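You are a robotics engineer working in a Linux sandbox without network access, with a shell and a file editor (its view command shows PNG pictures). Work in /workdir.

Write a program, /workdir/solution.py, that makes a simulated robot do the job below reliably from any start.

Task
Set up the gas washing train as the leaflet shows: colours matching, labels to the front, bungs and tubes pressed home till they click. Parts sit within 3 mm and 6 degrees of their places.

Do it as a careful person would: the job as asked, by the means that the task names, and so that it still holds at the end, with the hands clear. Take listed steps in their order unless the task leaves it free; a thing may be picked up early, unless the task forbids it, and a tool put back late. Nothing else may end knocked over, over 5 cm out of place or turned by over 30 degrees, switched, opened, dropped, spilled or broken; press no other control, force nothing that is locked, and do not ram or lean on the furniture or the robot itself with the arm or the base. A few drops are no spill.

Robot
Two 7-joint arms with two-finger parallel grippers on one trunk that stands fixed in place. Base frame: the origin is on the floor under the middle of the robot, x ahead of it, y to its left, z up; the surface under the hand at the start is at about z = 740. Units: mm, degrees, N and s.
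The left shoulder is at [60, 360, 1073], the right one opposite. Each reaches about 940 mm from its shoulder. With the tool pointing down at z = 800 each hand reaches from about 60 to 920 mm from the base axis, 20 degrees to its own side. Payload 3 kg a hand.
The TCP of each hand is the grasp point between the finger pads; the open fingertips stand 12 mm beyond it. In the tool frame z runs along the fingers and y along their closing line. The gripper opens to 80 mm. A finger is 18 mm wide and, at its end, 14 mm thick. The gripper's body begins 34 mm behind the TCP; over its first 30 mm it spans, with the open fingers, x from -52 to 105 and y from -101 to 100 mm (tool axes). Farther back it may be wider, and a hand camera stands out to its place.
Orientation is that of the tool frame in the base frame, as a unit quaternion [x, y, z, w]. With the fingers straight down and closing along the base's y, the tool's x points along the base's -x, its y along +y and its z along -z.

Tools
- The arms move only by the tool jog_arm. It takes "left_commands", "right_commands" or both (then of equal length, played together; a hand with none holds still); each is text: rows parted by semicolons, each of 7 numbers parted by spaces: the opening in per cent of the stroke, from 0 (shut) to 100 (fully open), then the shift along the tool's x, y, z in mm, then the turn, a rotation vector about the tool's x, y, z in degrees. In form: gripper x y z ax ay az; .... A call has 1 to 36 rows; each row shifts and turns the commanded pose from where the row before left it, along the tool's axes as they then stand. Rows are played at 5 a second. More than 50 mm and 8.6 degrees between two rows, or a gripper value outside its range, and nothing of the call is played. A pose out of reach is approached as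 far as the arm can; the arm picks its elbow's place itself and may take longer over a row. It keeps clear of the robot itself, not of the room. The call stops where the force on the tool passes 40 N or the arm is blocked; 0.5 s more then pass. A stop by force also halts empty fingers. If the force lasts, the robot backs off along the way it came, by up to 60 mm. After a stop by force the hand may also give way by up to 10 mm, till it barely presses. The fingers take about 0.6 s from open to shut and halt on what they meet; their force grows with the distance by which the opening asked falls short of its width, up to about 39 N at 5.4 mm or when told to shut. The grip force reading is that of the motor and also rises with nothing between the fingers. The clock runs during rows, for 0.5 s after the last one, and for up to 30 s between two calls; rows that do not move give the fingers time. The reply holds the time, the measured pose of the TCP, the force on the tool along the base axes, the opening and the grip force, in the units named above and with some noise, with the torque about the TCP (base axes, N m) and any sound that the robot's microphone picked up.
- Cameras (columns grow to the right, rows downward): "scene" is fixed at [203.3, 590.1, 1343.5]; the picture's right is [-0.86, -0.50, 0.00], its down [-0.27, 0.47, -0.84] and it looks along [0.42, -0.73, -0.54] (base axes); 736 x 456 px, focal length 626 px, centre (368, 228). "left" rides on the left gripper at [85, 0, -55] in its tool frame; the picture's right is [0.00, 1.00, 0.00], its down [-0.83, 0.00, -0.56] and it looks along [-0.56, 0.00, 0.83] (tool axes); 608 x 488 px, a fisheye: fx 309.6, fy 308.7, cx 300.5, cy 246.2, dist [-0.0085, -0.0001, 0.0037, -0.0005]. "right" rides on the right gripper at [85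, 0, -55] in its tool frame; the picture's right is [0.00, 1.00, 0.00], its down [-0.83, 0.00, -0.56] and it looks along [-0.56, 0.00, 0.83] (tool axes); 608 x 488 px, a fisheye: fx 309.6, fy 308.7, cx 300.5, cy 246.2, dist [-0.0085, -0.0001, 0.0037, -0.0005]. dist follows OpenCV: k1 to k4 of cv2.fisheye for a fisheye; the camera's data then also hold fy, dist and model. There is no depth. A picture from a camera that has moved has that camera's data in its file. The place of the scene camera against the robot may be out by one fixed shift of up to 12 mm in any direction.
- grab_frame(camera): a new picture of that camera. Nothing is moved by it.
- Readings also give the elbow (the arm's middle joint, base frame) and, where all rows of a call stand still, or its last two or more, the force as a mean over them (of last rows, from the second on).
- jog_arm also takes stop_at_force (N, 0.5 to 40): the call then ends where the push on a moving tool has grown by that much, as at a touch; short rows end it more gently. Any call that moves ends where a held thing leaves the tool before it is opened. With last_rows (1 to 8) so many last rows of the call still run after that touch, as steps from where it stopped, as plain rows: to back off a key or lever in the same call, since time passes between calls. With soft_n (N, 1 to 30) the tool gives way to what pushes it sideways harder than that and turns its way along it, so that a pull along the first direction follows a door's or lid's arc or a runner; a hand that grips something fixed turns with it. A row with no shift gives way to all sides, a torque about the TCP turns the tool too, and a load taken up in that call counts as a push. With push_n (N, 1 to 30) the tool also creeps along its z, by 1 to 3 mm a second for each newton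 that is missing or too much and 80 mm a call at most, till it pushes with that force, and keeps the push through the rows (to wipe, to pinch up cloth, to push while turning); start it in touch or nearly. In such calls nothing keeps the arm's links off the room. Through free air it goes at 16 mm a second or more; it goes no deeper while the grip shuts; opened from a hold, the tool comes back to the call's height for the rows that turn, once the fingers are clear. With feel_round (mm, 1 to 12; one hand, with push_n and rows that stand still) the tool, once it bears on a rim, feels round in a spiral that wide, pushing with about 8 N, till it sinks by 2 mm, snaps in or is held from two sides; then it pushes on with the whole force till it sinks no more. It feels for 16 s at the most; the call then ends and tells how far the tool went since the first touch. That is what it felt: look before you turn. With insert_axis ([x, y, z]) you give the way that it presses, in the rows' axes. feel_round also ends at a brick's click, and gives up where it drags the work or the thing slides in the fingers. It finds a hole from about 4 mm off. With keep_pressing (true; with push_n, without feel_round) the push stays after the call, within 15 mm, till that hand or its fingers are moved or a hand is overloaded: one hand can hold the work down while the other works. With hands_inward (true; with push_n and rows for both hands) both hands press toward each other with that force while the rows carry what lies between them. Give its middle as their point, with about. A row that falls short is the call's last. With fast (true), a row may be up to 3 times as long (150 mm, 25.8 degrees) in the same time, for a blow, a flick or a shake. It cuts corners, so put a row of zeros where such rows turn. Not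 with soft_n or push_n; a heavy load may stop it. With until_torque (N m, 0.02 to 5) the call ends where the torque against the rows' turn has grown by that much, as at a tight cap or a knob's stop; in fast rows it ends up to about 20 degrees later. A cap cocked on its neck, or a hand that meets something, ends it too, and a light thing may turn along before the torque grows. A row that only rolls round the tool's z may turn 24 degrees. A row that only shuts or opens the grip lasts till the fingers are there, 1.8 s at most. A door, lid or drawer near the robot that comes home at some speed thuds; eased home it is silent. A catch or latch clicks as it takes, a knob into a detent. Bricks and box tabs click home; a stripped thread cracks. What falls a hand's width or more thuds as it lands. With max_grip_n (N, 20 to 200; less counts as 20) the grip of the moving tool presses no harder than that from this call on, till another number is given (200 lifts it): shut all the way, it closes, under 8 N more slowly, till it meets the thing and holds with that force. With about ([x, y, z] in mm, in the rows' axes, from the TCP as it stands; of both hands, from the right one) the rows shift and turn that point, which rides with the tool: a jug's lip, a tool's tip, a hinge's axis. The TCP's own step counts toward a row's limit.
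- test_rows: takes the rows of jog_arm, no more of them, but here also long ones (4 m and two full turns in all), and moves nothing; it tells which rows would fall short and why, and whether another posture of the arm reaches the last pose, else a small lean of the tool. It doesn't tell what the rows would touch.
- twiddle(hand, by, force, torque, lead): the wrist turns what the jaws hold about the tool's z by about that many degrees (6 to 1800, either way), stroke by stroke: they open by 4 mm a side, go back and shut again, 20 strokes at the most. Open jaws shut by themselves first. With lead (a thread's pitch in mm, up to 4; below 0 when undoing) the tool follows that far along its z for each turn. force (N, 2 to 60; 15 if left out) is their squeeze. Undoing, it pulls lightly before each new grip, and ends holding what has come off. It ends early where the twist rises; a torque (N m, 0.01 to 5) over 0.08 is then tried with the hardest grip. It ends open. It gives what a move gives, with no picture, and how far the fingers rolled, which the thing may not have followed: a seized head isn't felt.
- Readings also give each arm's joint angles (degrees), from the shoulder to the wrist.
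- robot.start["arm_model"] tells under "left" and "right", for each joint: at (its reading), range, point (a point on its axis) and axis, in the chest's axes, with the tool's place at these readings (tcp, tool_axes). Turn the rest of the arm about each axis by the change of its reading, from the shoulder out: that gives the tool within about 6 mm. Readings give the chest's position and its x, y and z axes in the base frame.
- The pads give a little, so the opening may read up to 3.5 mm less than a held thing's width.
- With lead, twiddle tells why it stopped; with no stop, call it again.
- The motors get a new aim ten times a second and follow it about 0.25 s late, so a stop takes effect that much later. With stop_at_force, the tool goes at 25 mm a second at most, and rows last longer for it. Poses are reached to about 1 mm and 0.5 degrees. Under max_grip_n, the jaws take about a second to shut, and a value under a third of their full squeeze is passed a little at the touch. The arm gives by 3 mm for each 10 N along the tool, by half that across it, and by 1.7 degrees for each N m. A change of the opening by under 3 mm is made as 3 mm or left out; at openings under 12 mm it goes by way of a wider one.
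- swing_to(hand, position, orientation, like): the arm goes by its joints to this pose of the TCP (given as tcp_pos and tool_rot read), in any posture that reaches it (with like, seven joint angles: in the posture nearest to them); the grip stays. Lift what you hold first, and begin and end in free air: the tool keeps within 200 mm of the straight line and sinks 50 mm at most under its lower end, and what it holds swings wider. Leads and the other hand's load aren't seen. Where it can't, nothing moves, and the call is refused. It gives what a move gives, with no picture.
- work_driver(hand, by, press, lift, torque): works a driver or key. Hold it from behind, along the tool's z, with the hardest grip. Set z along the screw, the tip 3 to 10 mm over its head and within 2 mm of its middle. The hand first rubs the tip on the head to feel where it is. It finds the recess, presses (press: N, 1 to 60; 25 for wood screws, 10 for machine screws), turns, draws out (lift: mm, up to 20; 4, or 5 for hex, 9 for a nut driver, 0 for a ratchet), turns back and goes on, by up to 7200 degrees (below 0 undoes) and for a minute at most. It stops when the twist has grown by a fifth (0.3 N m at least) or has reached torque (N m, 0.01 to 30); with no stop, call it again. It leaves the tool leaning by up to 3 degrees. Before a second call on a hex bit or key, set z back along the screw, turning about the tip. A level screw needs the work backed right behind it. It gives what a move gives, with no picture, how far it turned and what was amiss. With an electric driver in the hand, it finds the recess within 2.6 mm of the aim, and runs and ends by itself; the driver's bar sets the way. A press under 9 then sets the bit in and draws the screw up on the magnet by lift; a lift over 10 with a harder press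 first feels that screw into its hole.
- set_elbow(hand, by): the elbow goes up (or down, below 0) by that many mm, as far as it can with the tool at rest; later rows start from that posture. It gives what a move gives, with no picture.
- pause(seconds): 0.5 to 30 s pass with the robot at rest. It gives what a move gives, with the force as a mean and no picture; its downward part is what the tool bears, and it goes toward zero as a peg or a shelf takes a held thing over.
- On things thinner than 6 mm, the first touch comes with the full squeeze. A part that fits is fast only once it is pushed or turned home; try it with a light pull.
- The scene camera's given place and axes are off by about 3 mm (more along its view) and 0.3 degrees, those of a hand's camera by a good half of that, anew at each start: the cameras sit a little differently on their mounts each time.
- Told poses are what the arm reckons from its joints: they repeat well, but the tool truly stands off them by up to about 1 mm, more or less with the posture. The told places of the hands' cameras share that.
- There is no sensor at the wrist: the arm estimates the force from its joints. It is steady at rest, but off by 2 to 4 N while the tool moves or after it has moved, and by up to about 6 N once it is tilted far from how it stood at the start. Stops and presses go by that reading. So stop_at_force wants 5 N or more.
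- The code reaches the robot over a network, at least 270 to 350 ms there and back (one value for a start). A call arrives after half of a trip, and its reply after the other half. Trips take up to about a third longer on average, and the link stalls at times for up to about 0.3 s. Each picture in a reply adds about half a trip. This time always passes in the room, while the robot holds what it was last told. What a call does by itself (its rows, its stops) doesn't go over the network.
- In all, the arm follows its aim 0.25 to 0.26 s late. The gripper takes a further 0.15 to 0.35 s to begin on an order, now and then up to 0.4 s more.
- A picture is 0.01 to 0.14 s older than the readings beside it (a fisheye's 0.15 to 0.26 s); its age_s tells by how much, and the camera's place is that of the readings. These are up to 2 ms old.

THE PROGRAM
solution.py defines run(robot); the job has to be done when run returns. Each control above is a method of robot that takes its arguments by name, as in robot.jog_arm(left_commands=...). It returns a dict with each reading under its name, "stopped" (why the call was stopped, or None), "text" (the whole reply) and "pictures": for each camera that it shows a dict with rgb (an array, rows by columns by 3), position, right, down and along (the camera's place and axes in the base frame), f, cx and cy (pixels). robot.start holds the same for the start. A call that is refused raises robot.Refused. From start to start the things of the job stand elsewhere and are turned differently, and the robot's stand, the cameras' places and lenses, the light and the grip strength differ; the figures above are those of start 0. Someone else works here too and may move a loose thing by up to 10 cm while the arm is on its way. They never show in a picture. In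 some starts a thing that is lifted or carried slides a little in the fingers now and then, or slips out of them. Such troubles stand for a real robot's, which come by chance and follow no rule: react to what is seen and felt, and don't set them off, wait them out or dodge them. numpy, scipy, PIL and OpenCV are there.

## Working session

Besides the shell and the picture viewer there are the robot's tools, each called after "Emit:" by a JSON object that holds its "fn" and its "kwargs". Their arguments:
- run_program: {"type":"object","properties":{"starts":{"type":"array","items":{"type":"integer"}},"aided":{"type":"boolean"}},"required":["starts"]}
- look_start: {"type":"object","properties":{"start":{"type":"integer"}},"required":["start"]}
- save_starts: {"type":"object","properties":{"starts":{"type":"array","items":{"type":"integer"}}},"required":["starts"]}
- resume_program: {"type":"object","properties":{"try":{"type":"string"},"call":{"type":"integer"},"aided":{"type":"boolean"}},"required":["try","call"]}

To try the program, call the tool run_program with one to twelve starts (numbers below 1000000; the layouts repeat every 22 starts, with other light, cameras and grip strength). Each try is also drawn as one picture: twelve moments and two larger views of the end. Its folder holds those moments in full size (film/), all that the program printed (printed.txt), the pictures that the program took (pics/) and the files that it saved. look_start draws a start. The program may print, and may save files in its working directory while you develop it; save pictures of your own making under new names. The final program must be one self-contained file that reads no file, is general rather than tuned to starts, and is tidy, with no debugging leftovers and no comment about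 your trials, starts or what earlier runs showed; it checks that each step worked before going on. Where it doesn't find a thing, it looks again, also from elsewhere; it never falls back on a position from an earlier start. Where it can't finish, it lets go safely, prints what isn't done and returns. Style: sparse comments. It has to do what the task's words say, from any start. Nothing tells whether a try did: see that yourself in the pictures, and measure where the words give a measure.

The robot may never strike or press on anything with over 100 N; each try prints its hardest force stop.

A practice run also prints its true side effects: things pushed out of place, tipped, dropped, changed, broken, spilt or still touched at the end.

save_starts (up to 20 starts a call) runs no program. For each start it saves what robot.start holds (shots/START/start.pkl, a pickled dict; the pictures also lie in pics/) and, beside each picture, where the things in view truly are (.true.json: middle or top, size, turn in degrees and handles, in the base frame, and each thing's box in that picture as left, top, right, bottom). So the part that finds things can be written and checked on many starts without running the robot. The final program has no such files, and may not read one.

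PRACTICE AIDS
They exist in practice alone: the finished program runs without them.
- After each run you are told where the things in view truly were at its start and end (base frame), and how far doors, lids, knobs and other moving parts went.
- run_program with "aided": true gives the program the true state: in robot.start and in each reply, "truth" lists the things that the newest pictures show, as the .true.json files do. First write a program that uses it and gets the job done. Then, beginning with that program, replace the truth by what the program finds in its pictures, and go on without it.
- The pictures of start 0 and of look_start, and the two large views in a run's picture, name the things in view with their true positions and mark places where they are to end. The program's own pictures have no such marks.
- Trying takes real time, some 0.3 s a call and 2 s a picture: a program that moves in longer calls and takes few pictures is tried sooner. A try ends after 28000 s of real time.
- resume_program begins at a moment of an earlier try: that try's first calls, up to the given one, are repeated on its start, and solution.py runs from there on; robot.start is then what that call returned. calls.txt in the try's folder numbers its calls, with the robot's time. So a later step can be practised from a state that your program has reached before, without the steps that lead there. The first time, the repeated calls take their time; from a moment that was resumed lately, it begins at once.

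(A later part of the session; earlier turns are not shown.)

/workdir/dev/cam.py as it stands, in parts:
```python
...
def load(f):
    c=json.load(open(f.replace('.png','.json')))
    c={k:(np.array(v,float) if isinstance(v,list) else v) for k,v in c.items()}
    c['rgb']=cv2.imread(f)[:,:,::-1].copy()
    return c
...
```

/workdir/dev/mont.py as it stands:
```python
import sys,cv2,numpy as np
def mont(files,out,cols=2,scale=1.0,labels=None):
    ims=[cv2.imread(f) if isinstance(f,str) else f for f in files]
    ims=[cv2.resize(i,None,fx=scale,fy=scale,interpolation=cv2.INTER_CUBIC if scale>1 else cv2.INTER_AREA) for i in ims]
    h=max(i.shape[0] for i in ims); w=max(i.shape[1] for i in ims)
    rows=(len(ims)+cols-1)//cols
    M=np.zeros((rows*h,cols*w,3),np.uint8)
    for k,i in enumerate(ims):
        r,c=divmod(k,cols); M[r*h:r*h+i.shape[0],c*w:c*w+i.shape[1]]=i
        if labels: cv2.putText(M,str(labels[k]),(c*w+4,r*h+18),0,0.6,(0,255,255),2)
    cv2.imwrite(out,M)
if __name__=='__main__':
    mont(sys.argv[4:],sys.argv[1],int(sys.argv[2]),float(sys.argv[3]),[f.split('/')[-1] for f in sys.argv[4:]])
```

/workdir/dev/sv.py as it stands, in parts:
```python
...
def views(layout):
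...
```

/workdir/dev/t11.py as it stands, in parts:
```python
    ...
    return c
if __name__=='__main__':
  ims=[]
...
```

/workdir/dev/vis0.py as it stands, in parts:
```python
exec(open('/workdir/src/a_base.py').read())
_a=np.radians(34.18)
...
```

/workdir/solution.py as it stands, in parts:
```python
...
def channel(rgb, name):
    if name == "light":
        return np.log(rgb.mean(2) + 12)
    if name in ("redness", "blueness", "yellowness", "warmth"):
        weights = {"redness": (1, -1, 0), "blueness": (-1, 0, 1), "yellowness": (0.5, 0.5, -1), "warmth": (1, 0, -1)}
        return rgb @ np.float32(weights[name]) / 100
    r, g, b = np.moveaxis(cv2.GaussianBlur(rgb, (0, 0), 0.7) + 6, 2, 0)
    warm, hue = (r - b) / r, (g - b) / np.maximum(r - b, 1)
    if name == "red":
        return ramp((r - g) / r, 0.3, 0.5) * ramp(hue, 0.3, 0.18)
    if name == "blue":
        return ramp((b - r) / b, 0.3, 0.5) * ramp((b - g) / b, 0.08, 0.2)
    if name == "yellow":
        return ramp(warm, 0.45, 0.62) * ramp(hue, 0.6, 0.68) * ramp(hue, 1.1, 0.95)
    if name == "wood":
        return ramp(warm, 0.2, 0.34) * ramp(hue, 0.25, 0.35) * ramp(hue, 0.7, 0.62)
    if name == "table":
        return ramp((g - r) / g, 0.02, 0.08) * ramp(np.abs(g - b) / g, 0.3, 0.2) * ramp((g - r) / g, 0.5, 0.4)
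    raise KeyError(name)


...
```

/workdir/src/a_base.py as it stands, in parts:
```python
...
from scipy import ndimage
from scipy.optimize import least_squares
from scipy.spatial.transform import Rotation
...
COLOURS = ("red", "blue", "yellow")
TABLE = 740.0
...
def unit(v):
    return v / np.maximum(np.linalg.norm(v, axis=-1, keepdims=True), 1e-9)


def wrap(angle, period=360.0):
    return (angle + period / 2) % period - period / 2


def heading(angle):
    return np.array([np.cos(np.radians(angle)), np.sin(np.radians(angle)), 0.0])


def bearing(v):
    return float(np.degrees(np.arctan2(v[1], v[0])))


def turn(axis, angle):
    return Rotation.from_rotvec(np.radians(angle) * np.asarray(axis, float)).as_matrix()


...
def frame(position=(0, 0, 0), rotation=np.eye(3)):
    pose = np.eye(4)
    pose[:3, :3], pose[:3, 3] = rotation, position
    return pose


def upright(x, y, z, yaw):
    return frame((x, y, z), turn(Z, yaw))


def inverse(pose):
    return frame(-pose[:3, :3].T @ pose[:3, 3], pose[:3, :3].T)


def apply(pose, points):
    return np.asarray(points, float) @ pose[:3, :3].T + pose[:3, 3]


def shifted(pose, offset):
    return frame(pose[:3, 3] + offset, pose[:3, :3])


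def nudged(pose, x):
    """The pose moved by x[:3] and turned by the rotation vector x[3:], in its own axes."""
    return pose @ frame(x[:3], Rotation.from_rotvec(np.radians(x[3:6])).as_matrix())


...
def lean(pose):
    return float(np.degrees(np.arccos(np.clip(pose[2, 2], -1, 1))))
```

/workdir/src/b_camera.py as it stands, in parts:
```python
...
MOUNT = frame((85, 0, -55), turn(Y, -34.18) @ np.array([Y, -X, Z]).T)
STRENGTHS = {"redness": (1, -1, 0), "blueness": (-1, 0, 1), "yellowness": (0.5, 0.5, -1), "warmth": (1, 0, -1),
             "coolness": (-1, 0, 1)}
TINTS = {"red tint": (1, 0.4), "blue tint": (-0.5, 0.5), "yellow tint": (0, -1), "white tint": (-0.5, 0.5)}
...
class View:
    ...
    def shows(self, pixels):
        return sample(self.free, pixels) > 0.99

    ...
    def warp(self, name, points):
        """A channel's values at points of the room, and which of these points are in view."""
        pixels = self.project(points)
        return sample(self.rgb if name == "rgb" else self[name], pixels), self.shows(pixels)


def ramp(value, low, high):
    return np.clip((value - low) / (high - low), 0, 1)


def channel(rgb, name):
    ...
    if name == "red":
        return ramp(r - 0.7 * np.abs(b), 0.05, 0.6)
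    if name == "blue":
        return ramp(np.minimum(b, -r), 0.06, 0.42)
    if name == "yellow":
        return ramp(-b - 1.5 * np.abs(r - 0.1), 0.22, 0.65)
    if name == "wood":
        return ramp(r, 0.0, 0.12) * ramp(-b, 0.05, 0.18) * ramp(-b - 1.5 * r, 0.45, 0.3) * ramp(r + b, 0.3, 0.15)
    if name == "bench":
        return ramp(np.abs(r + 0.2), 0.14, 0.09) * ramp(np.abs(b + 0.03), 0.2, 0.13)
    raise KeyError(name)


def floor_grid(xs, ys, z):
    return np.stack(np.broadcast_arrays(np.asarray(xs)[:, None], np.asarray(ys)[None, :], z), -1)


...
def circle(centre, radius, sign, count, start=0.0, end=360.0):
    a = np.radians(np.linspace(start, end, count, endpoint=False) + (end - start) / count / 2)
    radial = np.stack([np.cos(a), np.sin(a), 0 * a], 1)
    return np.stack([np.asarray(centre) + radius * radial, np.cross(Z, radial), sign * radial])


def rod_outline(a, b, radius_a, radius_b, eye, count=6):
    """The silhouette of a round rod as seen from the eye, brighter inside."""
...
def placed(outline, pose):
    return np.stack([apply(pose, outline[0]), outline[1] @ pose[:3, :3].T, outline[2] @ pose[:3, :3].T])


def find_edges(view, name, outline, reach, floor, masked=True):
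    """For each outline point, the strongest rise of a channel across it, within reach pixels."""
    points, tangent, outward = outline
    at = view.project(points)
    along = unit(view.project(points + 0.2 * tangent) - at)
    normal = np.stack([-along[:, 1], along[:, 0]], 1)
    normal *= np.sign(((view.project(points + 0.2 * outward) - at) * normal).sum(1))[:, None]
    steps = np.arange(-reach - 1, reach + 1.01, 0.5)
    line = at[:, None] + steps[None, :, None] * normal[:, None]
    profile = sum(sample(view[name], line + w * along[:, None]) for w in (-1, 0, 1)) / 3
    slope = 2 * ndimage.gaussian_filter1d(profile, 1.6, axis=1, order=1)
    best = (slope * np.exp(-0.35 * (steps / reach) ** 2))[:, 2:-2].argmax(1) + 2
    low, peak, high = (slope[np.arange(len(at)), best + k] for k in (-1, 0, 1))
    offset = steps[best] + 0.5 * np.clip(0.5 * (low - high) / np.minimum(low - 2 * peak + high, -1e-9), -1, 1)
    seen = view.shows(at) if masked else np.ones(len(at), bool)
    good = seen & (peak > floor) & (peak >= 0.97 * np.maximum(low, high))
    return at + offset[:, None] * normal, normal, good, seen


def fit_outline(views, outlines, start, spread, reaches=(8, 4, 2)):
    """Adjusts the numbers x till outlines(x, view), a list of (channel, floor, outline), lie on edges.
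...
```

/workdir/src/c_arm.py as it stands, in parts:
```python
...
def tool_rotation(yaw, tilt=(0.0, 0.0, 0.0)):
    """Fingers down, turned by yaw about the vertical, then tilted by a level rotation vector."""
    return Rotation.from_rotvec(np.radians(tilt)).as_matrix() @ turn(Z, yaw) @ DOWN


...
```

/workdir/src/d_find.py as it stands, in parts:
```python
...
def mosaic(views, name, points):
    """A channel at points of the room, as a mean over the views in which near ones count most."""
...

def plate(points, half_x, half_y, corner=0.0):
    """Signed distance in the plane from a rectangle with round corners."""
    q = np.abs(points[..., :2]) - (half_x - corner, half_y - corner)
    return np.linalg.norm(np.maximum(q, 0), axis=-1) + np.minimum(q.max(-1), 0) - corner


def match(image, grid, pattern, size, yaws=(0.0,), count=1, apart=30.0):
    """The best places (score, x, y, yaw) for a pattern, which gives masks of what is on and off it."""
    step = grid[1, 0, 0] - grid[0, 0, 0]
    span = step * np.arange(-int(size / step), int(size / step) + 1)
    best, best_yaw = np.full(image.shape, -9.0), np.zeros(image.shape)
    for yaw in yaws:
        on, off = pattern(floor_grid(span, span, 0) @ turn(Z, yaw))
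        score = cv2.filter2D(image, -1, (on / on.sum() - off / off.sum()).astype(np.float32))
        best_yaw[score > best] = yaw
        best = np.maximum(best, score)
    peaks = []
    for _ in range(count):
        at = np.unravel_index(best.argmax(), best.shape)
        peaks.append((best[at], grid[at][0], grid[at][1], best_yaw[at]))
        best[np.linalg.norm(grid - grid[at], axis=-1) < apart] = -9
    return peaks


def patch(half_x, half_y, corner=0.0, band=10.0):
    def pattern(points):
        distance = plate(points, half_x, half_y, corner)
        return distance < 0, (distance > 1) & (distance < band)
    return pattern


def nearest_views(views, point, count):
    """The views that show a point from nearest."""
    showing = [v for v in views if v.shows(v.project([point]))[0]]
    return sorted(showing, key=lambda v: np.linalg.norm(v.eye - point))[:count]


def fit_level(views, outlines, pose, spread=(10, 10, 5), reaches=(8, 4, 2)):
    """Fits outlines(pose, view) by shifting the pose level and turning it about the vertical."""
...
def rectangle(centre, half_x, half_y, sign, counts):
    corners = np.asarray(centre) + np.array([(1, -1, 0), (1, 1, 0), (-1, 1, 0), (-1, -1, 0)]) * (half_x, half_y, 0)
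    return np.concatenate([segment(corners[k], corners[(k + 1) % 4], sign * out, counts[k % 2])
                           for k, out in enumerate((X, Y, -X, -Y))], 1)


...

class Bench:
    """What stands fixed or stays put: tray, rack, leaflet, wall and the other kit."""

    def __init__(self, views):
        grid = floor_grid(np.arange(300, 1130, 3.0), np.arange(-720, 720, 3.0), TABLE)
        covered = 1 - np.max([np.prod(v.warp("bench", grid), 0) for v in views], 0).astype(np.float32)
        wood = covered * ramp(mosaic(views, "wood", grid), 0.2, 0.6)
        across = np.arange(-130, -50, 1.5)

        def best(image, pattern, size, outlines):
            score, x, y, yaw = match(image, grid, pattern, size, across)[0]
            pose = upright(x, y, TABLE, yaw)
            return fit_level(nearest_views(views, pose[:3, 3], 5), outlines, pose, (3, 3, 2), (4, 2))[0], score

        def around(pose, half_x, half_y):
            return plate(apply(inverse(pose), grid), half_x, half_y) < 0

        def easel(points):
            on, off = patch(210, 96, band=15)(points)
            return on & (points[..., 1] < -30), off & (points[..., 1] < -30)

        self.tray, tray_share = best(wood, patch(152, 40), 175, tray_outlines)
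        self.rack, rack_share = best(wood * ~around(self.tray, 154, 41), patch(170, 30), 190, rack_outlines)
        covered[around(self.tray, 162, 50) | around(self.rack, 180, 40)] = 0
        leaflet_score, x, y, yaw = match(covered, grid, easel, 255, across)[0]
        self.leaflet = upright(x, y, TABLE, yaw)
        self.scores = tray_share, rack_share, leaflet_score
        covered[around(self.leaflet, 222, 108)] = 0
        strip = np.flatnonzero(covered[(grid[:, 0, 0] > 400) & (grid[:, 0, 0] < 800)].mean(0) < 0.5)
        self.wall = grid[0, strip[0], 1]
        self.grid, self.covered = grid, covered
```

View /workdir/view/m.png

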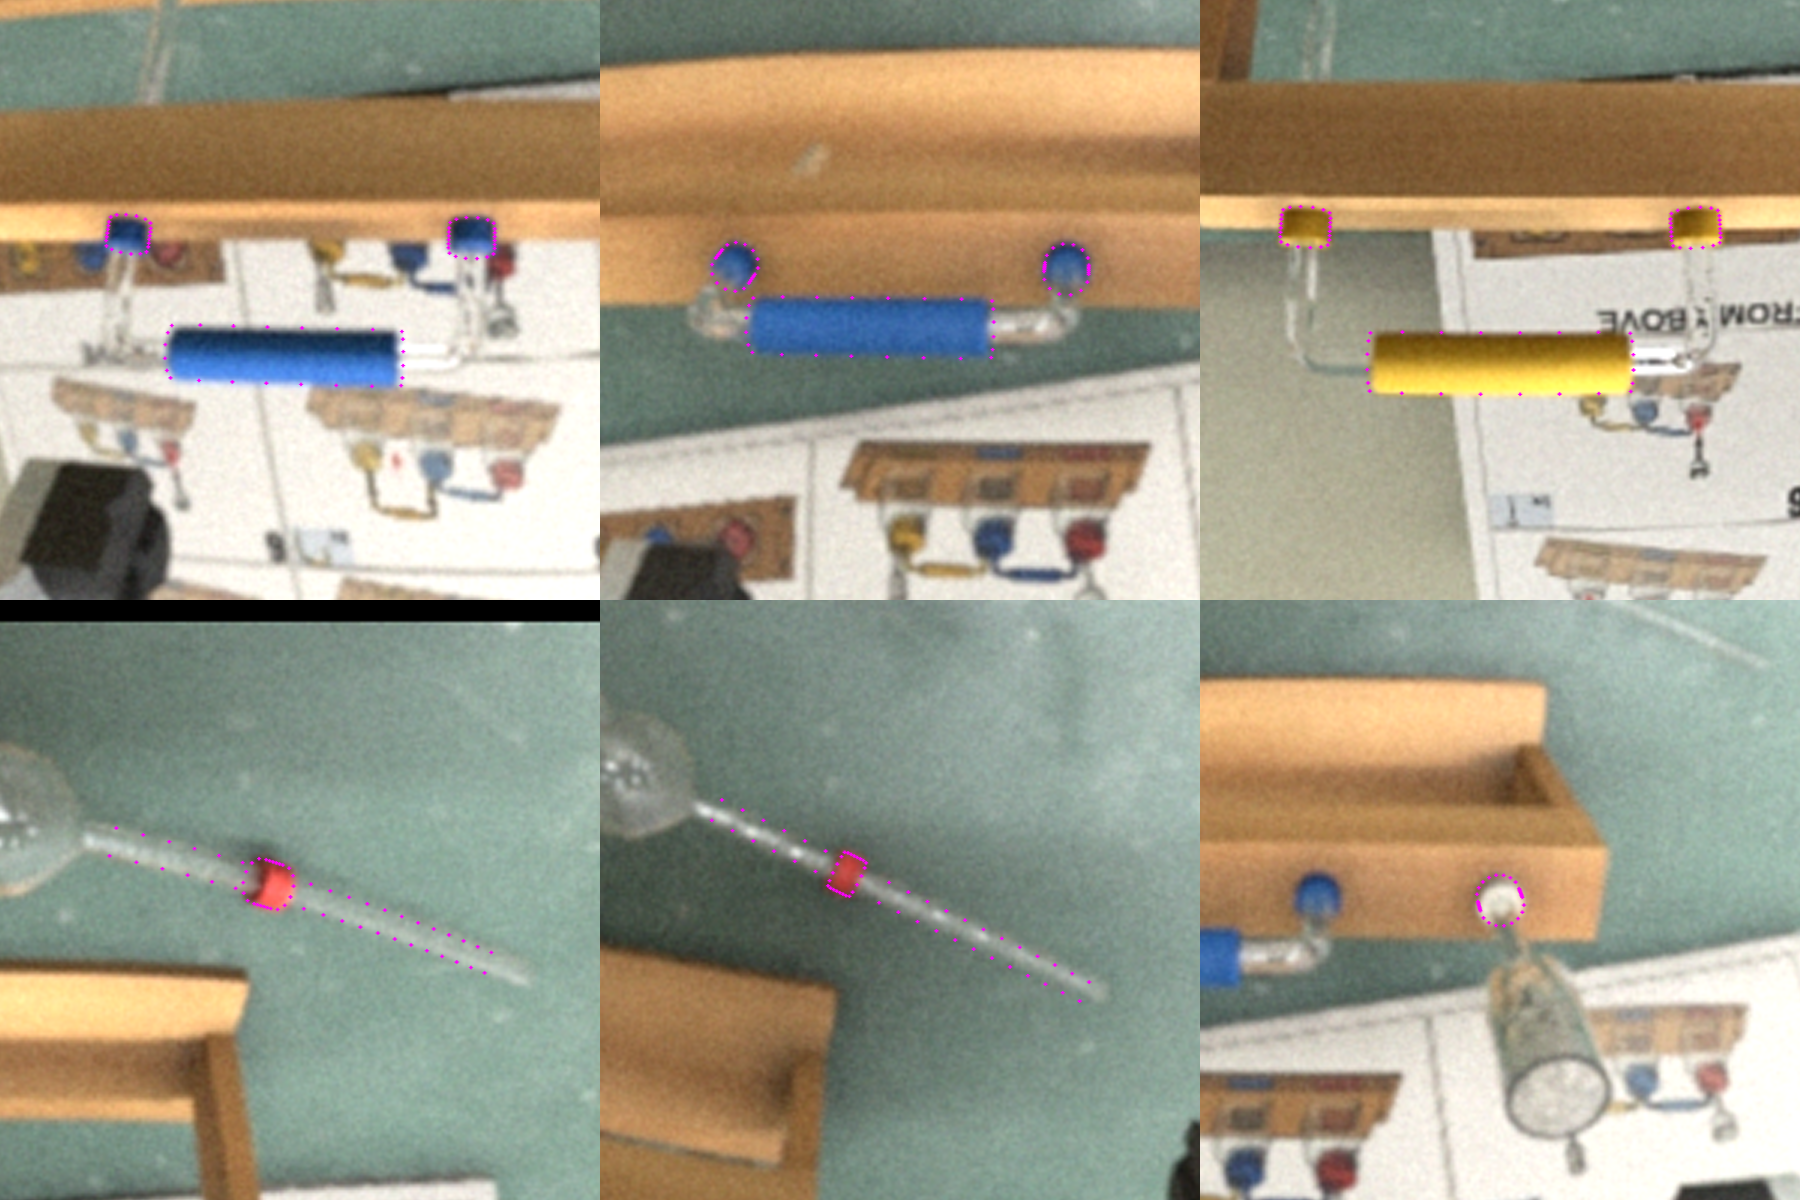

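```bash
cd /workdir && df -h . | tail -1 && du -sh runs && ls runs/010_start22 runs/010_start22/pics | head -20 && head -5 runs/010_start22/calls.txt | cut -c1-200 && python3 - <<'EOF'
import pickle,numpy as np
st=pickle.load(open('shots/0/start.pkl','rb'))
m=st['arm_model']['right']; print(np.round(m['point']).tolist(), m['range'], m['tcp'])
EOF
```

```text
/dev/vda        252G  2.2G   79G   3% /
695M	runs
runs/010_start22:
calls.txt
film
film.png
pics
printed.txt
solution.py
survey.pkl

runs/010_start22/pics:
000_left.json
000_left.png
000_right.json
000_right.png
000_scene.json
000_scene.png
004_left.json
004_left.png
007_left.json
007_left.png
1 1.9 s jog_arm
2 3.5 s jog_arm
3 5.0 s jog_arm
4 5.3 s grab_frame
5 7.5 s jog_arm
[[60.0, -360.0, 0.0], [60.0, -360.0, 0.0], [51.0, -361.0, 316.0], [132.0, -346.0, 318.0], [481.0, -282.0, 150.0], [481.0, -282.0, 150.0], [568.0, -266.0, 43.0]] [[-164.0, 164.0], [-99.0, 99.0], [-164.0, 164.0], [6.0, 174.0], [-164.0, 164.0], [-33.0, 179.0], [-209.0, 119.0]] [567.9, -265.9, -57.0]
```

```bash
cd /workdir && cat > src/e_parts.py <<'EOF'


# ---------------------------------------------------------------- parts

def search_grid(near, step, z):
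    if near is None:
        return floor_grid(np.arange(330, 1000, step), np.arange(-520, 480, step), z)
    span = np.arange(-140, 140, step)
    return floor_grid(near[0] + span, near[1] + span, z)


def pointing(axis):
    """A rotation whose z is the axis and whose y is level."""
    side = unit(np.cross(Z, axis) + 1e-6 * Y)
    return np.array([np.cross(side, axis), side, axis]).T


def hold(point, yaw, pitch=0.0, roll=0.0):
    """A tool pose from above, leaning by pitch about its closing line and by roll across it."""
    return frame(point, tool_rotation(yaw) @ turn(X, roll) @ turn(Y, pitch))


class Part:
    """A part's shape, how to find it and how to hold it. Its z points up when it is in place."""
    rods, round = (), False

    def __init__(self, name, colour, place):
        self.name, self.colour, self.place = name, colour, place
        self.pose, self.done = None, False

    def solids_at(self, pose):
        return [(pose @ own, half, corner) for own, half, corner in self.solids]

    def outlines(self, pose, view):
        eye = apply(inverse(pose), view.eye)
        lines = [rod_outline(np.array(a, float), np.array(b, float), radius, radius, eye) for a, b, radius in self.rods]
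        return [(self.colour + " tint", 0.015, placed(np.concatenate(lines, 1), pose))]

    def fit(self, views, pose):
        return fit_level(views, self.outlines, pose)

    def find(self, views, bench, near=None):
        """The part's pose, or None if the views don't show it."""
        guess = self.guess(views, bench, near)
        if guess is None:
            return None
        pose, share = self.fit(nearest_views(views, guess[:3, 3], 4), guess)
        return pose if share > 0.3 else None


class Bottle(Part):
    """Origin under its foot; the label faces -y."""
    solids = [solid((0, 0, 30), (25, 25, 30), 6), solid((0, 0, 63), (25, 25, 5), 25), solid((0, 0, 74), (22, 22, 10), 22)]
    width, entry, eye_point = 50.0, 17.0, (0, 0, 70)

    def grasps(self):
        for yaw, pitch in itertools.product((90, 180, 270, 0), (0, -15, 15, -30, 30, -45, 45)):
            back = -np.clip(pitch / 3.5, -9, 9) * tool_rotation(yaw)[:, 0]
            yield hold(back + 57 * Z, yaw, pitch), self.width, abs(pitch) / 15 + (yaw != 90)

    def guess(self, views, bench, near):
        def ring(points):
            r = np.linalg.norm(points, axis=-1)
            return np.abs(r - 19) < 2.2, (r < 12) | (np.abs(r - 25.5) < 2.5)

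        grid = search_grid(near, 2.0, TABLE + 81)
        rims = [(x, y) for score, x, y, _ in match(mosaic(views, "dark", grid), grid, ring, 30, count=4, apart=45)
                if score > 0.27]
        if not rims:
            return None
        yaws = np.arange(0, 360, 4.0)
        labels = np.array([[self.label_scores(views, rim, yaws, colour) for rim in rims] for colour in COLOURS])
        colours, chosen = linear_sum_assignment(labels.max(2), maximize=True)
        for colour, k in zip(colours, chosen):
            if COLOURS[colour] == self.colour:
                return upright(*rims[k], TABLE, yaws[labels[colour, k].argmax()])
        return None

    @staticmethod
    def label_scores(views, rim, yaws, colour):
        """How well a label of this colour shows on the bottle, for each way it may be turned."""
        spots = [(x, -25.2, z) for x in (-12, -4, 4, 12, -21, 21) for z in (33, 43, 53)]
        points = np.array([apply(upright(*rim, TABLE, yaw), spots) for yaw in yaws])
        normals, middle = np.array([heading(yaw - 90) for yaw in yaws]), np.array([*rim, TABLE + 43])
        total, weight = np.zeros((2, len(yaws)))
        for view in nearest_views(views, middle, 8):
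            value, seen = view.warp(colour, points)
            facing = normals @ unit(view.eye - middle)
            share = seen.mean(1) * np.maximum(facing - 0.1, -0.15 * facing)
            total += share * (value[:, :12].mean(1) - 0.7 * value[:, 12:].mean(1))
            weight += share
        return total / (weight + 0.1)

    def outlines(self, pose, view):
        label = placed(rectangle((0, 0, 0), 16, 14, -1, (9, 10)), pose @ frame((0, -25.2, 43), turn(X, 90)))
        facing = -unit(view.eye - apply(pose, (0, -25, 43))) @ pose[:3, 1]
        return [("light", 0.03, placed(circle((0, 0, 80.3), 21.4, 1, 30), pose)),
                (self.colour + "ness", 0.015 if facing > 0.15 else np.inf, label)]

    def fit(self, views, pose):
        return fit_level(views, self.outlines, pose, (10, 10, 10), (6, 3, 2))


class Bung(Part):
    """Origin in the middle of its top; the off-centre hole lies along x."""
    solids = [solid((0, 0, -13), (19.6, 19.6, 13), 19.6)]
    width, entry, eye_point = 39.0, 12.0, (0, 0, 0)

    def grasps(self):
        for yaw, pitch in itertools.product(range(0, 360, 15), (0, -15, 15, -30, 30)):
            yield hold((2 + abs(pitch) / 10) * Z, yaw, pitch), self.width, abs(pitch) / 8 + abs(wrap(yaw - 90)) / 150

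    def guess(self, views, bench, near):
        grid = search_grid(near, 3.0, TABLE + 26)
        score, x, y, _ = match(mosaic(views, self.colour, grid), grid, patch(19, 19, 19, 12), 33)[0]
        return upright(x, y, TABLE + 26, 0) if score > 0.35 else None

    def outlines(self, pose, view, holes=(0, 11)):
        lines = [circle((0, 0, 0), 19.6, -1, 32)] + [circle((x, 0, 0), 3.1, 1, 10) for x in holes]
        return [(self.colour + "ness", 0.05, placed(np.concatenate(lines, 1), pose))]

    def fit(self, views, pose):
        pose, _ = fit_level(views, lambda p, view: self.outlines(p, view, ()), pose, reaches=(10, 5))
        yaws = np.arange(0, 360, 3.0)
        spots = np.array([11 * heading(a) for a in yaws])[:, None] + circle((0, 0, 0), 2, 1, 6)[0]
        strength = mosaic(views, self.colour + "ness", apply(pose, spots)).mean(1)
        return fit_level(views, self.outlines, pose @ upright(0, 0, 0, yaws[strength.argmin()]), reaches=(3, 2))


class Link(Part):
    """Origin in the middle of its sleeve; the long leg hangs at +x."""
    rods = (((-24, 0, 0), (24, 0, 0), 5.9), ((39.5, 0, -30), (39.5, 0, -24), 5), ((-39.5, 0, -30), (-39.5, 0, -24), 5))
    solids = [solid((0, 0, 0), (6, 6, 42.5), 6, turn(Y, 90)), solid((39.5, 0, -54), (4, 4, 54), 4),
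              solid((-39.5, 0, -30), (4, 4, 30), 4)]
    width, entry, eye_point = 12.0, 78.0, (0, 0, -10)

    def grasps(self):
        for yaw, pitch, roll in itertools.product((180, 0), (0, -15, 15, -30, 30), (0, -15, 15, -30, 30, -45, 45)):
            pose = hold((0, 0, 0), yaw, pitch, roll)
            yield shifted(pose, -2 * pose[:3, 2]), self.width, abs(pitch) / 12 + abs(roll) / 12 + 0.7 * (yaw == 0)

    def guess(self, views, bench, near):
        grid = search_grid(near, 2.0, TABLE + 116)
        score, x, y, yaw = match(mosaic(views, self.colour, grid), grid, patch(24, 6), 38, np.arange(-130, -50, 4.0))[0]
        return upright(x, y, TABLE + 116, yaw) if score > 0.3 else None


class DryingTube(Part):
    """Origin under its collar."""
    rods, round = (((0, 0, 0), (0, 0, 6), 5.2),), True
    solids = [solid((0, 0, 4.5), (4, 4, 34.5), 4), solid((0, 0, 56.5), (9, 9, 17.5), 9)]
    width, entry, eye_point = 17.5, 30.0, (0, 0, 30)

    def grasps(self):
        for yaw, pitch in itertools.product(range(0, 360, 30), (0, -15, 15, -30, 30, -45, 45)):
            yield hold(59 * Z, yaw, pitch), self.width, abs(pitch) / 15

    def guess(self, views, bench, near):
        feet = apply(bench.rack, np.arange(-160, 160, 1.0)[:, None] * X + 86 * Z)

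        def around(name, height, radius):
            return mosaic(views, name, feet[:, None] + circle((0, 0, height), radius, 1, 8)[0]).mean(1)

        score = (around("white", 5, 3.5) - around("white", 0, 10)) * around("white", 72, 4)
        self.dbg = score.max()
        return frame(feet[score.argmax()], bench.rack[:3, :3]) if score.max() > 0.1 else None

    def fit(self, views, pose):
        return fit_level(views, self.outlines, pose, (10, 10, 0.01), (5, 3, 2))


class Funnel(Part):
    """Origin under its collar; the bulb lies along z."""
    rods, round = (((0, 0, 0), (0, 0, 6), 5.2),), True
    solids = [solid((0, 0, -16), (3, 3, 62), 3), solid((0, 0, 3), (5.2, 5.2, 3), 5.2),
              solid((0, 0, 50), (10, 10, 4), 10), solid((0, 0, 65), (15.5, 15.5, 12), 15.5)]
    width, entry, eye_point = 6.0, 78.0, (0, 0, 0)

    def grasps(self):
        for height, roll, pitch, flip, depth in itertools.product(
                (20, 30), range(-45, 46, 15), (-25, -12, 0, 12), (1, -1), (3, 6)):
            rotation = turn(Z, roll) @ turn(Y, pitch) @ np.array([flip * Z, -flip * Y, X]).T
            yield (frame(height * Z - depth * rotation[:, 2], rotation), self.width,
                   abs(roll) / 20 + (flip < 0) + depth / 6 + (pitch + 25) / 40)

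    def guess(self, views, bench, near):
        spots = []
        for z in TABLE + np.arange(9, 36, 8.0):
            grid = search_grid(near, 2.5, z)
            peaks = match(mosaic(views, "red", grid), grid, patch(5, 5, 5, 9), 15, count=5)
            spots += [(score, x, y, z) for score, x, y, _ in peaks if score > 0.1]
        collars = []
        for _, *spot in sorted(spots, reverse=True):
            if len(collars) < 4 and all(np.linalg.norm(spot - c) > 25 for c in collars):
                collars.append(np.array(spot))
        score, pose = max((self.along_stem(nearest_views(views, c, 6), c) for c in collars),
                          key=lambda found: found[0], default=(0, None))
        self.dbg = score
        return pose if score > 0.22 else None

    @staticmethod
    def along_stem(views, collar):
        """Looks for the pale stem through a red spot and for the bulb at its end. Returns a score and the pose."""
        span = np.arange(-7, 7.1, 1.0)
        cloud = collar + np.stack(np.meshgrid(span, span, span), -1).reshape(-1, 3)
        redness = mosaic(views, "red", cloud)
        collar = np.average(cloud, 0, np.maximum(redness - 0.7 * redness.max(), 0) + 1e-9)
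        axes = np.array([np.cos(p) * heading(a) + np.sin(p) * Z
                         for a in np.arange(0, 360, 2.0) for p in np.radians(np.arange(-19, 24, 3.0))])
        sides = unit(np.cross(Z, axes))

        def glint(along, across):
            return mosaic(views, "glint", collar + np.asarray(along)[:, None, None] * axes + across * sides).mean(0)

        stem, bulb = np.r_[np.arange(-78, -8, 6.0), np.arange(9, 42, 6.0)], np.arange(52, 72, 6.0)
        score = glint(stem, 0) - (glint(stem, -8) + glint(stem, 8)) / 2
        score += sum(glint(bulb, k) - glint(-bulb, k) for k in (-11, -7, 7, 11)) / 8
        sunk = TABLE - collar[2] + np.maximum(15.5 - 62 * axes[:, 2], 3 + 81 * axes[:, 2])
        score -= 0.04 * np.maximum(sunk - 2, 0)
        best = score.argmax()
        return score[best] * redness.max(), frame(collar - 3 * axes[best], pointing(axes[best]))

    def outlines(self, pose, view):
        eye = apply(inverse(pose), view.eye)
        stem = [rod_outline(a * Z, b * Z, 2.3, 2.3, eye, n)[:, :2 * n] for a, b, n in ((-84, 2, 14), (6, 46, 6))]
        return super().outlines(pose, view) + [("pallor", 0.006, placed(np.concatenate(stem, 1), pose))]

    def fit(self, views, pose):
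        x, share = fit_outline(views, lambda x, view: self.outlines(nudged(pose, np.r_[x, 0]), view),
                               np.zeros(5), np.array([2, 3, 3, 2, 1]), (5, 3, 2))
        pose = nudged(pose, np.r_[x, 0])
        return frame(pose[:3, 3], pointing(pose[:3, 2])), share


def parts_list():
    """The parts in the leaflet's order, each with its place in the tray's frame."""
    pockets = dict(zip(COLOURS, (-90, 0, 90)))
    return ([Bottle(c + " bottle", c, frame((x, 0, 6))) for c, x in pockets.items()]
            + [Bung(c + " bung", c, frame((x, 0, 104))) for c, x in pockets.items()]
            + [Link(c + " link tube", c, frame((pockets[c] - 39.5, 0, 134))) for c in ("blue", "yellow")]
            + [Funnel("thistle funnel", "red", frame((-90, 0, 104))),
               DryingTube("drying tube", "white", frame((101, 0, 104)))])
EOF
python3 - <<'EOF'
s=open('/workdir/src/b_camera.py').read()
s=s.replace('''    if name == "bench":''','''    if name == "white":
        return ramp(np.hypot(r - 0.02, b + 0.02), 0.24, 0.1)
    if name == "bench":''')
s=s.replace('''"warmth": (1, 0, -1),
             "coolness": (-1, 0, 1)}''','''"warmth": (1, 0, -1)}''')
s=s.replace('''    seen = view.shows(at) if masked else np.ones(len(at), bool)
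''','''    seen = (view.shows(at) if masked else np.ones(len(at), bool)) & np.isfinite(floor)
''')
open('/workdir/src/b_camera.py','w').write(s)
s=open('/workdir/src/a_base.py').read()
s=s.replace("import least_squares","import least_squares, linear_sum_assignment")
s+='''

def plate(points, half_x, half_y, corner=0.0):
    """Signed distance in the plane from a rectangle with round corners."""
    x, y = np.abs(points[..., 0]) - half_x + corner, np.abs(points[..., 1]) - half_y + corner
    return np.hypot(np.maximum(x, 0), np.maximum(y, 0)) + np.minimum(np.maximum(x, y), 0) - corner


def solid(centre, half, corner=0.0, rotation=np.eye(3)):
    """A box whose upright edges are rounded: a cylinder, if they are rounded all the way."""
    return frame(centre, rotation), np.array(half, float), corner


def distance(shape, points):
    pose, half, corner = shape
    local = (points - pose[:3, 3]) @ pose[:3, :3]
    flat, high = plate(local, half[0], half[1], corner), np.abs(local[..., 2]) - half[2]
    return np.hypot(np.maximum(flat, 0), np.maximum(high, 0)) + np.minimum(np.maximum(flat, high), 0)
'''
open('/workdir/src/a_base.py','w').write(s)
s=open('/workdir/src/d_find.py').read()
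a=s.index('def plate('); b=s.index('def match(')
s=s[:a]+s[b:]
a=s.index('class Bench:')
s=s[:a]+'''class Bench:
    """What stays put: tray, rack, leaflet, side wall and whatever else stands about."""

    def __init__(self, views):
        self.grid = grid = floor_grid(np.arange(300, 1130, 3.0), np.arange(-720, 720, 3.0), TABLE)
        self.covered = covered = self.hidden(views, grid)
        wood = covered * ramp(mosaic(views, "wood", grid), 0.2, 0.6)
        across = np.arange(-130, -50, 1.5)

        def best(image, pattern, size, outlines=None):
            score, x, y, yaw = match(image, grid, pattern, size, across)[0]
            pose = upright(x, y, TABLE, yaw)
            if outlines:
                pose, _ = fit_level(nearest_views(views, pose[:3, 3], 5), outlines, pose, (3, 3, 2), (4, 2))
            self.sureness = min(self.sureness, score)
            return pose

        def easel(points):
            on, off = patch(210, 96, band=15)(points)
            return on & (points[..., 1] < -30), off & (points[..., 1] < -30)

        self.sureness = 1.0
        self.tray = best(wood, patch(152, 40), 175, tray_outlines)
        self.rack = best(wood * ~self.under(self.tray, 154, 41), patch(170, 30), 190, rack_outlines)
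        covered[self.under(self.tray, 162, 50) | self.under(self.rack, 180, 40)] = 0
        self.leaflet = best(covered, easel, 255)
        covered[self.under(self.leaflet, 222, 200)] *= grid[self.under(self.leaflet, 222, 200)][:, 0] < self.leaflet[0, 3] - 150
        self.wall = grid[0, np.argmax(covered[35:165].mean(0) < 0.5), 1]
        covered[grid[..., 1] < self.wall + 15] = 0
        self.clutter = []

    @staticmethod
    def hidden(views, points):
        """1 where no view looks past a point at the bare bench."""
        return 1 - np.max([np.prod(view.warp("bench", points), 0) for view in views], 0).astype(np.float32)

    def under(self, pose, half_x, half_y):
        return plate(apply(inverse(pose), self.grid), half_x, half_y) < 0

    def note_clutter(self, views, parts):
        """Takes what covers the bench and is no part of the job for an obstacle, as high as it may be."""
        covered = self.covered > 0.5
        for part in parts:
            if part.pose is not None:
                covered &= ~self.under(upright(*part.pose[:3, 3], 0), 36, 36)
        covered &= (self.grid[..., 0] > 380) & (self.grid[..., 0] < 1000) & (self.grid[..., 1] < 560)
        labels, count = ndimage.label(ndimage.binary_opening(ndimage.binary_closing(covered), np.ones((4, 4))))
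        for k in range(1, count + 1):
            cells = self.grid[labels == k]
            heights = np.arange(10, 300, 10.0)
            filled = (self.hidden(views, cells + heights[:, None, None] * Z) > 0.5).sum(1)
            top = heights[np.argmax(np.r_[filled[:-1] < 0.15 * len(cells) + 10, True])]
            (x, y), (length, width), yaw = cv2.minAreaRect(cells[:, :2].astype(np.float32))
            self.clutter.append(solid((x, y, TABLE), (length / 2 + 3, width / 2 + 3, top), 0, turn(Z, yaw)))

    def solids(self):
        tray = [solid((0, 0, 11.5), (135, 40, 11.5)), solid((0, 0, 4), (153, 40, 4))]
        rack = [solid((0, 0, 2.5), (171, 31, 2.5)), solid((0, 0, 75), (169, 12, 11)),
                solid((-164, 0, 40), (5, 12, 40)), solid((164, 0, 40), (5, 12, 40))]
        leaflet = [solid(apply(frame((0, -100, 0), turn(X, -30)), (0, 40, 155)), (211, 40, 155), 0, turn(X, -30))]
        groups = ((self.tray, tray), (self.rack, rack), (self.leaflet, leaflet),
                  (np.eye(4), [solid((600, self.wall - 200, 1000), (900, 200, 900))] + self.clutter))
        return [(pose @ own, half, corner) for pose, shapes in groups for own, half, corner in shapes]
'''
open('/workdir/src/d_find.py','w').write(s)
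EOF
cat > dev/t9.py <<'EOF'
import sys,time,pickle; sys.path.insert(0,'dev')
from sv import *
NAMES={'red bottle':'generator bottle','blue bottle':'wash bottle','yellow bottle':'trap bottle'}
def true_pose(n,T):
    t=T[NAMES.get(n,n)]; c=np.array(t['centre'],float)
    if 'bottle' in n: return upright(*(c-42*Z),t['yaw'])
    if 'bung' in n: return upright(*(c+13*Z),t['yaw'])
    if 'link' in n: return upright(*(c+51*Z),t['yaw'])
    if 'drying' in n: return upright(*(c-22*Z),t['yaw'])
if __name__=='__main__':
  E={}
  for l in map(int,sys.argv[1:]):
    vs,T=views(l); t0=time.time(); b=Bench(vs); line=f'{l:2d}'; parts=parts_list()
    for p in parts:
        p.pose=pose=p.find(vs,b)
        if pose is None: line+=f' | {p.name} NONE {getattr(p,"dbg","")}'; continue
        if 'funnel' in p.name:
            t=T[p.name]; line+=f" | F {np.abs(pose[:3,3]-t['centre']).max():.1f} dir {bearing(pose[:,2]):.0f} tilt {lean(pose):.1f}/{t['tilt']} s{p.dbg:.2f}"
        else:
            tp=true_pose(p.name,T); e=np.r_[(pose-tp)[:2,3],wrap(bearing(pose[:,0])-bearing(tp[:,0]))]
            E.setdefault(type(p).__name__,[]).append(e)
            if 'dry' in p.name: line+=f' D{p.dbg:.2f}'
            if np.abs(e[:2]).max()>2.5 or abs(e[2])>5: line+=f" | {p.name} {e.round(1)}"
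    b.note_clutter(vs,parts)
    line+=' clutter '+' '.join(f'({c[0][0,3]:.0f},{c[0][1,3]:.0f} h{c[1][2]:.0f})' for c in b.clutter)
    pickle.dump((b.__dict__,[p.pose for p in parts]),open(f'dev/cache/w{l}.pkl','wb'))
    print(line,f't{time.time()-t0:.0f}',flush=True)
  for k,e in E.items(): print(k,'med',np.median(e,0).round(2),'mad',(1.48*np.median(np.abs(e-np.median(e,0)),0)).round(2))
EOF
export OMP_NUM_THREADS=1 OPENBLAS_NUM_THREADS=1; python3 dev/t9.py $(seq 0 10) > /tmp/a.txt 2>&1 & python3 dev/t9.py $(seq 11 21) > /tmp/b.txt 2>&1; wait; cat /tmp/a.txt /tmp/b.txt
```

```text
 0 | yellow bung [-1.2 -0.7 -5.1] | F 1.5 dir 18 tilt 86.1/86 s0.68 D0.60 clutter (684,466 h80) (810,468 h50) (948,538 h290) (960,-584 h290) (978,-426 h50) t14
 1 | blue link tube NONE  | F 2.6 dir 98 tilt 84.7/85 s0.63 D0.66 clutter (684,490 h110) (810,494 h50) (962,-536 h290) (981,-378 h50) t12
 2 | F 1.0 dir -132 tilt 97.5/98 s0.79 D0.81 clutter (736,518 h290) (864,519 h50) (986,-462 h50) t11
 3 | F 1.1 dir -108 tilt 84.7/85 s0.85 D0.72 clutter (684,518 h140) (810,520 h60) (838,494 h20) (958,-467 h50) (982,-324 h50) t13
 4 | F 1.2 dir 100 tilt 84.3/85 s0.59 D0.43 clutter (634,490 h100) (762,494 h50) (936,-537 h290) (959,-381 h290) t11
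 5 | F 1.3 dir -69 tilt 84.6/85 s0.84 D0.66 clutter (735,490 h90) (862,494 h50) (986,-516 h50) t12
 6 | F 0.2 dir -59 tilt 96.7/96 s0.62 D0.52 clutter (684,516 h290) (813,518 h60) (960,-471 h50) (978,-326 h50) t12
 7 | F 1.1 dir -84 tilt 85.2/85 s0.93 D0.73 clutter (633,490 h100) (764,495 h50) (933,-537 h290) (958,-384 h50) t13
 8 | F 2.8 dir 100 tilt 83.7/85 s0.66 D0.82 clutter (633,494 h100) (764,495 h60) (934,-537 h290) (954,-384 h50) t12
 9 | blue link tube [-0.7 -2.6 -1.6] | F 1.8 dir 95 tilt 84.9/85 s0.60 D0.78 clutter (736,514 h290) (864,518 h50) (984,-465 h50) t12
10 | red bottle [-0.8  0.2  9.2] | F 1.7 dir -94 tilt 84.9/85 s1.03 D0.81 clutter (633,490 h90) (764,498 h50) (934,-540 h290) (956,-385 h50) t11
Bottle med [-0.24 -0.07 -0.01] mad [0.54 0.78 1.36]
Bung med [-0.36 -0.06  0.18] mad [0.8  0.5  1.54]
Link med [-0.16  0.01  0.36] mad [0.8  0.48 0.64]
DryingTube med [-0.34  0.33  0.08] mad [0.49 1.02 0.25]
11 | F 1.3 dir 65 tilt 85.6/85 s0.62 D0.77 clutter (631,495 h100) (765,495 h60) (934,-537 h290) (955,-383 h50) t14
12 | yellow bottle [-0.6 -0.9  6.9] | F 1.8 dir -117 tilt 84.9/85 s0.89 D0.86 clutter (633,489 h100) (765,492 h60) (933,-536 h290) (956,-384 h50) t12
13 | yellow bottle [-1.5 -0.9 10.6] | F 1.7 dir -95 tilt 85.6/85 s0.76 D0.71 clutter (634,514 h100) (764,518 h60) (934,-471 h50) (960,-338 h40) t13
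14 | F 1.2 dir -113 tilt 84.6/85 s0.66 D0.76 clutter (632,516 h290) (764,518 h60) (931,-471 h50) (962,-330 h50) (993,-482 h20) t13
15 | F 1.2 dir 151 tilt 85.4/85 s0.71 D0.79 clutter (631,490 h100) (764,501 h60) (752,440 h10) (934,-532 h290) (956,-380 h50) t11
16 | F 1.2 dir -90 tilt 84.8/85 s0.62 D0.74 clutter (682,514 h290) (812,518 h60) (960,-468 h50) (978,-324 h50) t12
17 | F 1.2 dir 47 tilt 87.7/87 s0.38 D0.79 clutter (686,516 h130) (814,518 h60) (961,-471 h50) (976,-327 h50) t13
18 | F 0.7 dir -98 tilt 85.6/85 s0.70 D0.78 | drying tube [-0.3  3.7  0.2] clutter (632,518 h110) (764,519 h60) (931,-468 h50) (958,-330 h40) (990,-478 h40) t13
19 | F 1.8 dir -88 tilt 84.2/85 s0.68 D0.80 clutter (632,465 h90) (765,465 h50) (922,532 h290) (934,-583 h290) (956,-433 h50) t12
20 | F 5.8 dir 41 tilt 86.4/87 s0.54 D0.68 clutter (681,514 h140) (812,518 h60) (960,-470 h50) (978,-324 h50) t12
21 | red bottle [-0.7 -0.2  5.1] | yellow bottle [ 1.1 -1.1  5.7] | F 1.6 dir -169 tilt 86.2/85 s0.60 D0.73 clutter (684,516 h140) (812,525 h60) (958,-469 h50) (978,-327 h50) t13
Bottle med [-0.12 -0.15  0.28] mad [0.78 0.75 1.21]
Bung med [ 0.28 -0.1  -0.3 ] mad [0.7  0.7  1.13]
Link med [ 0.28 -0.29  0.11] mad [0.63 0.89 0.65]
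DryingTube med [-0.02 -0.03 -0.08] mad [0.73 1.19 0.44]
```

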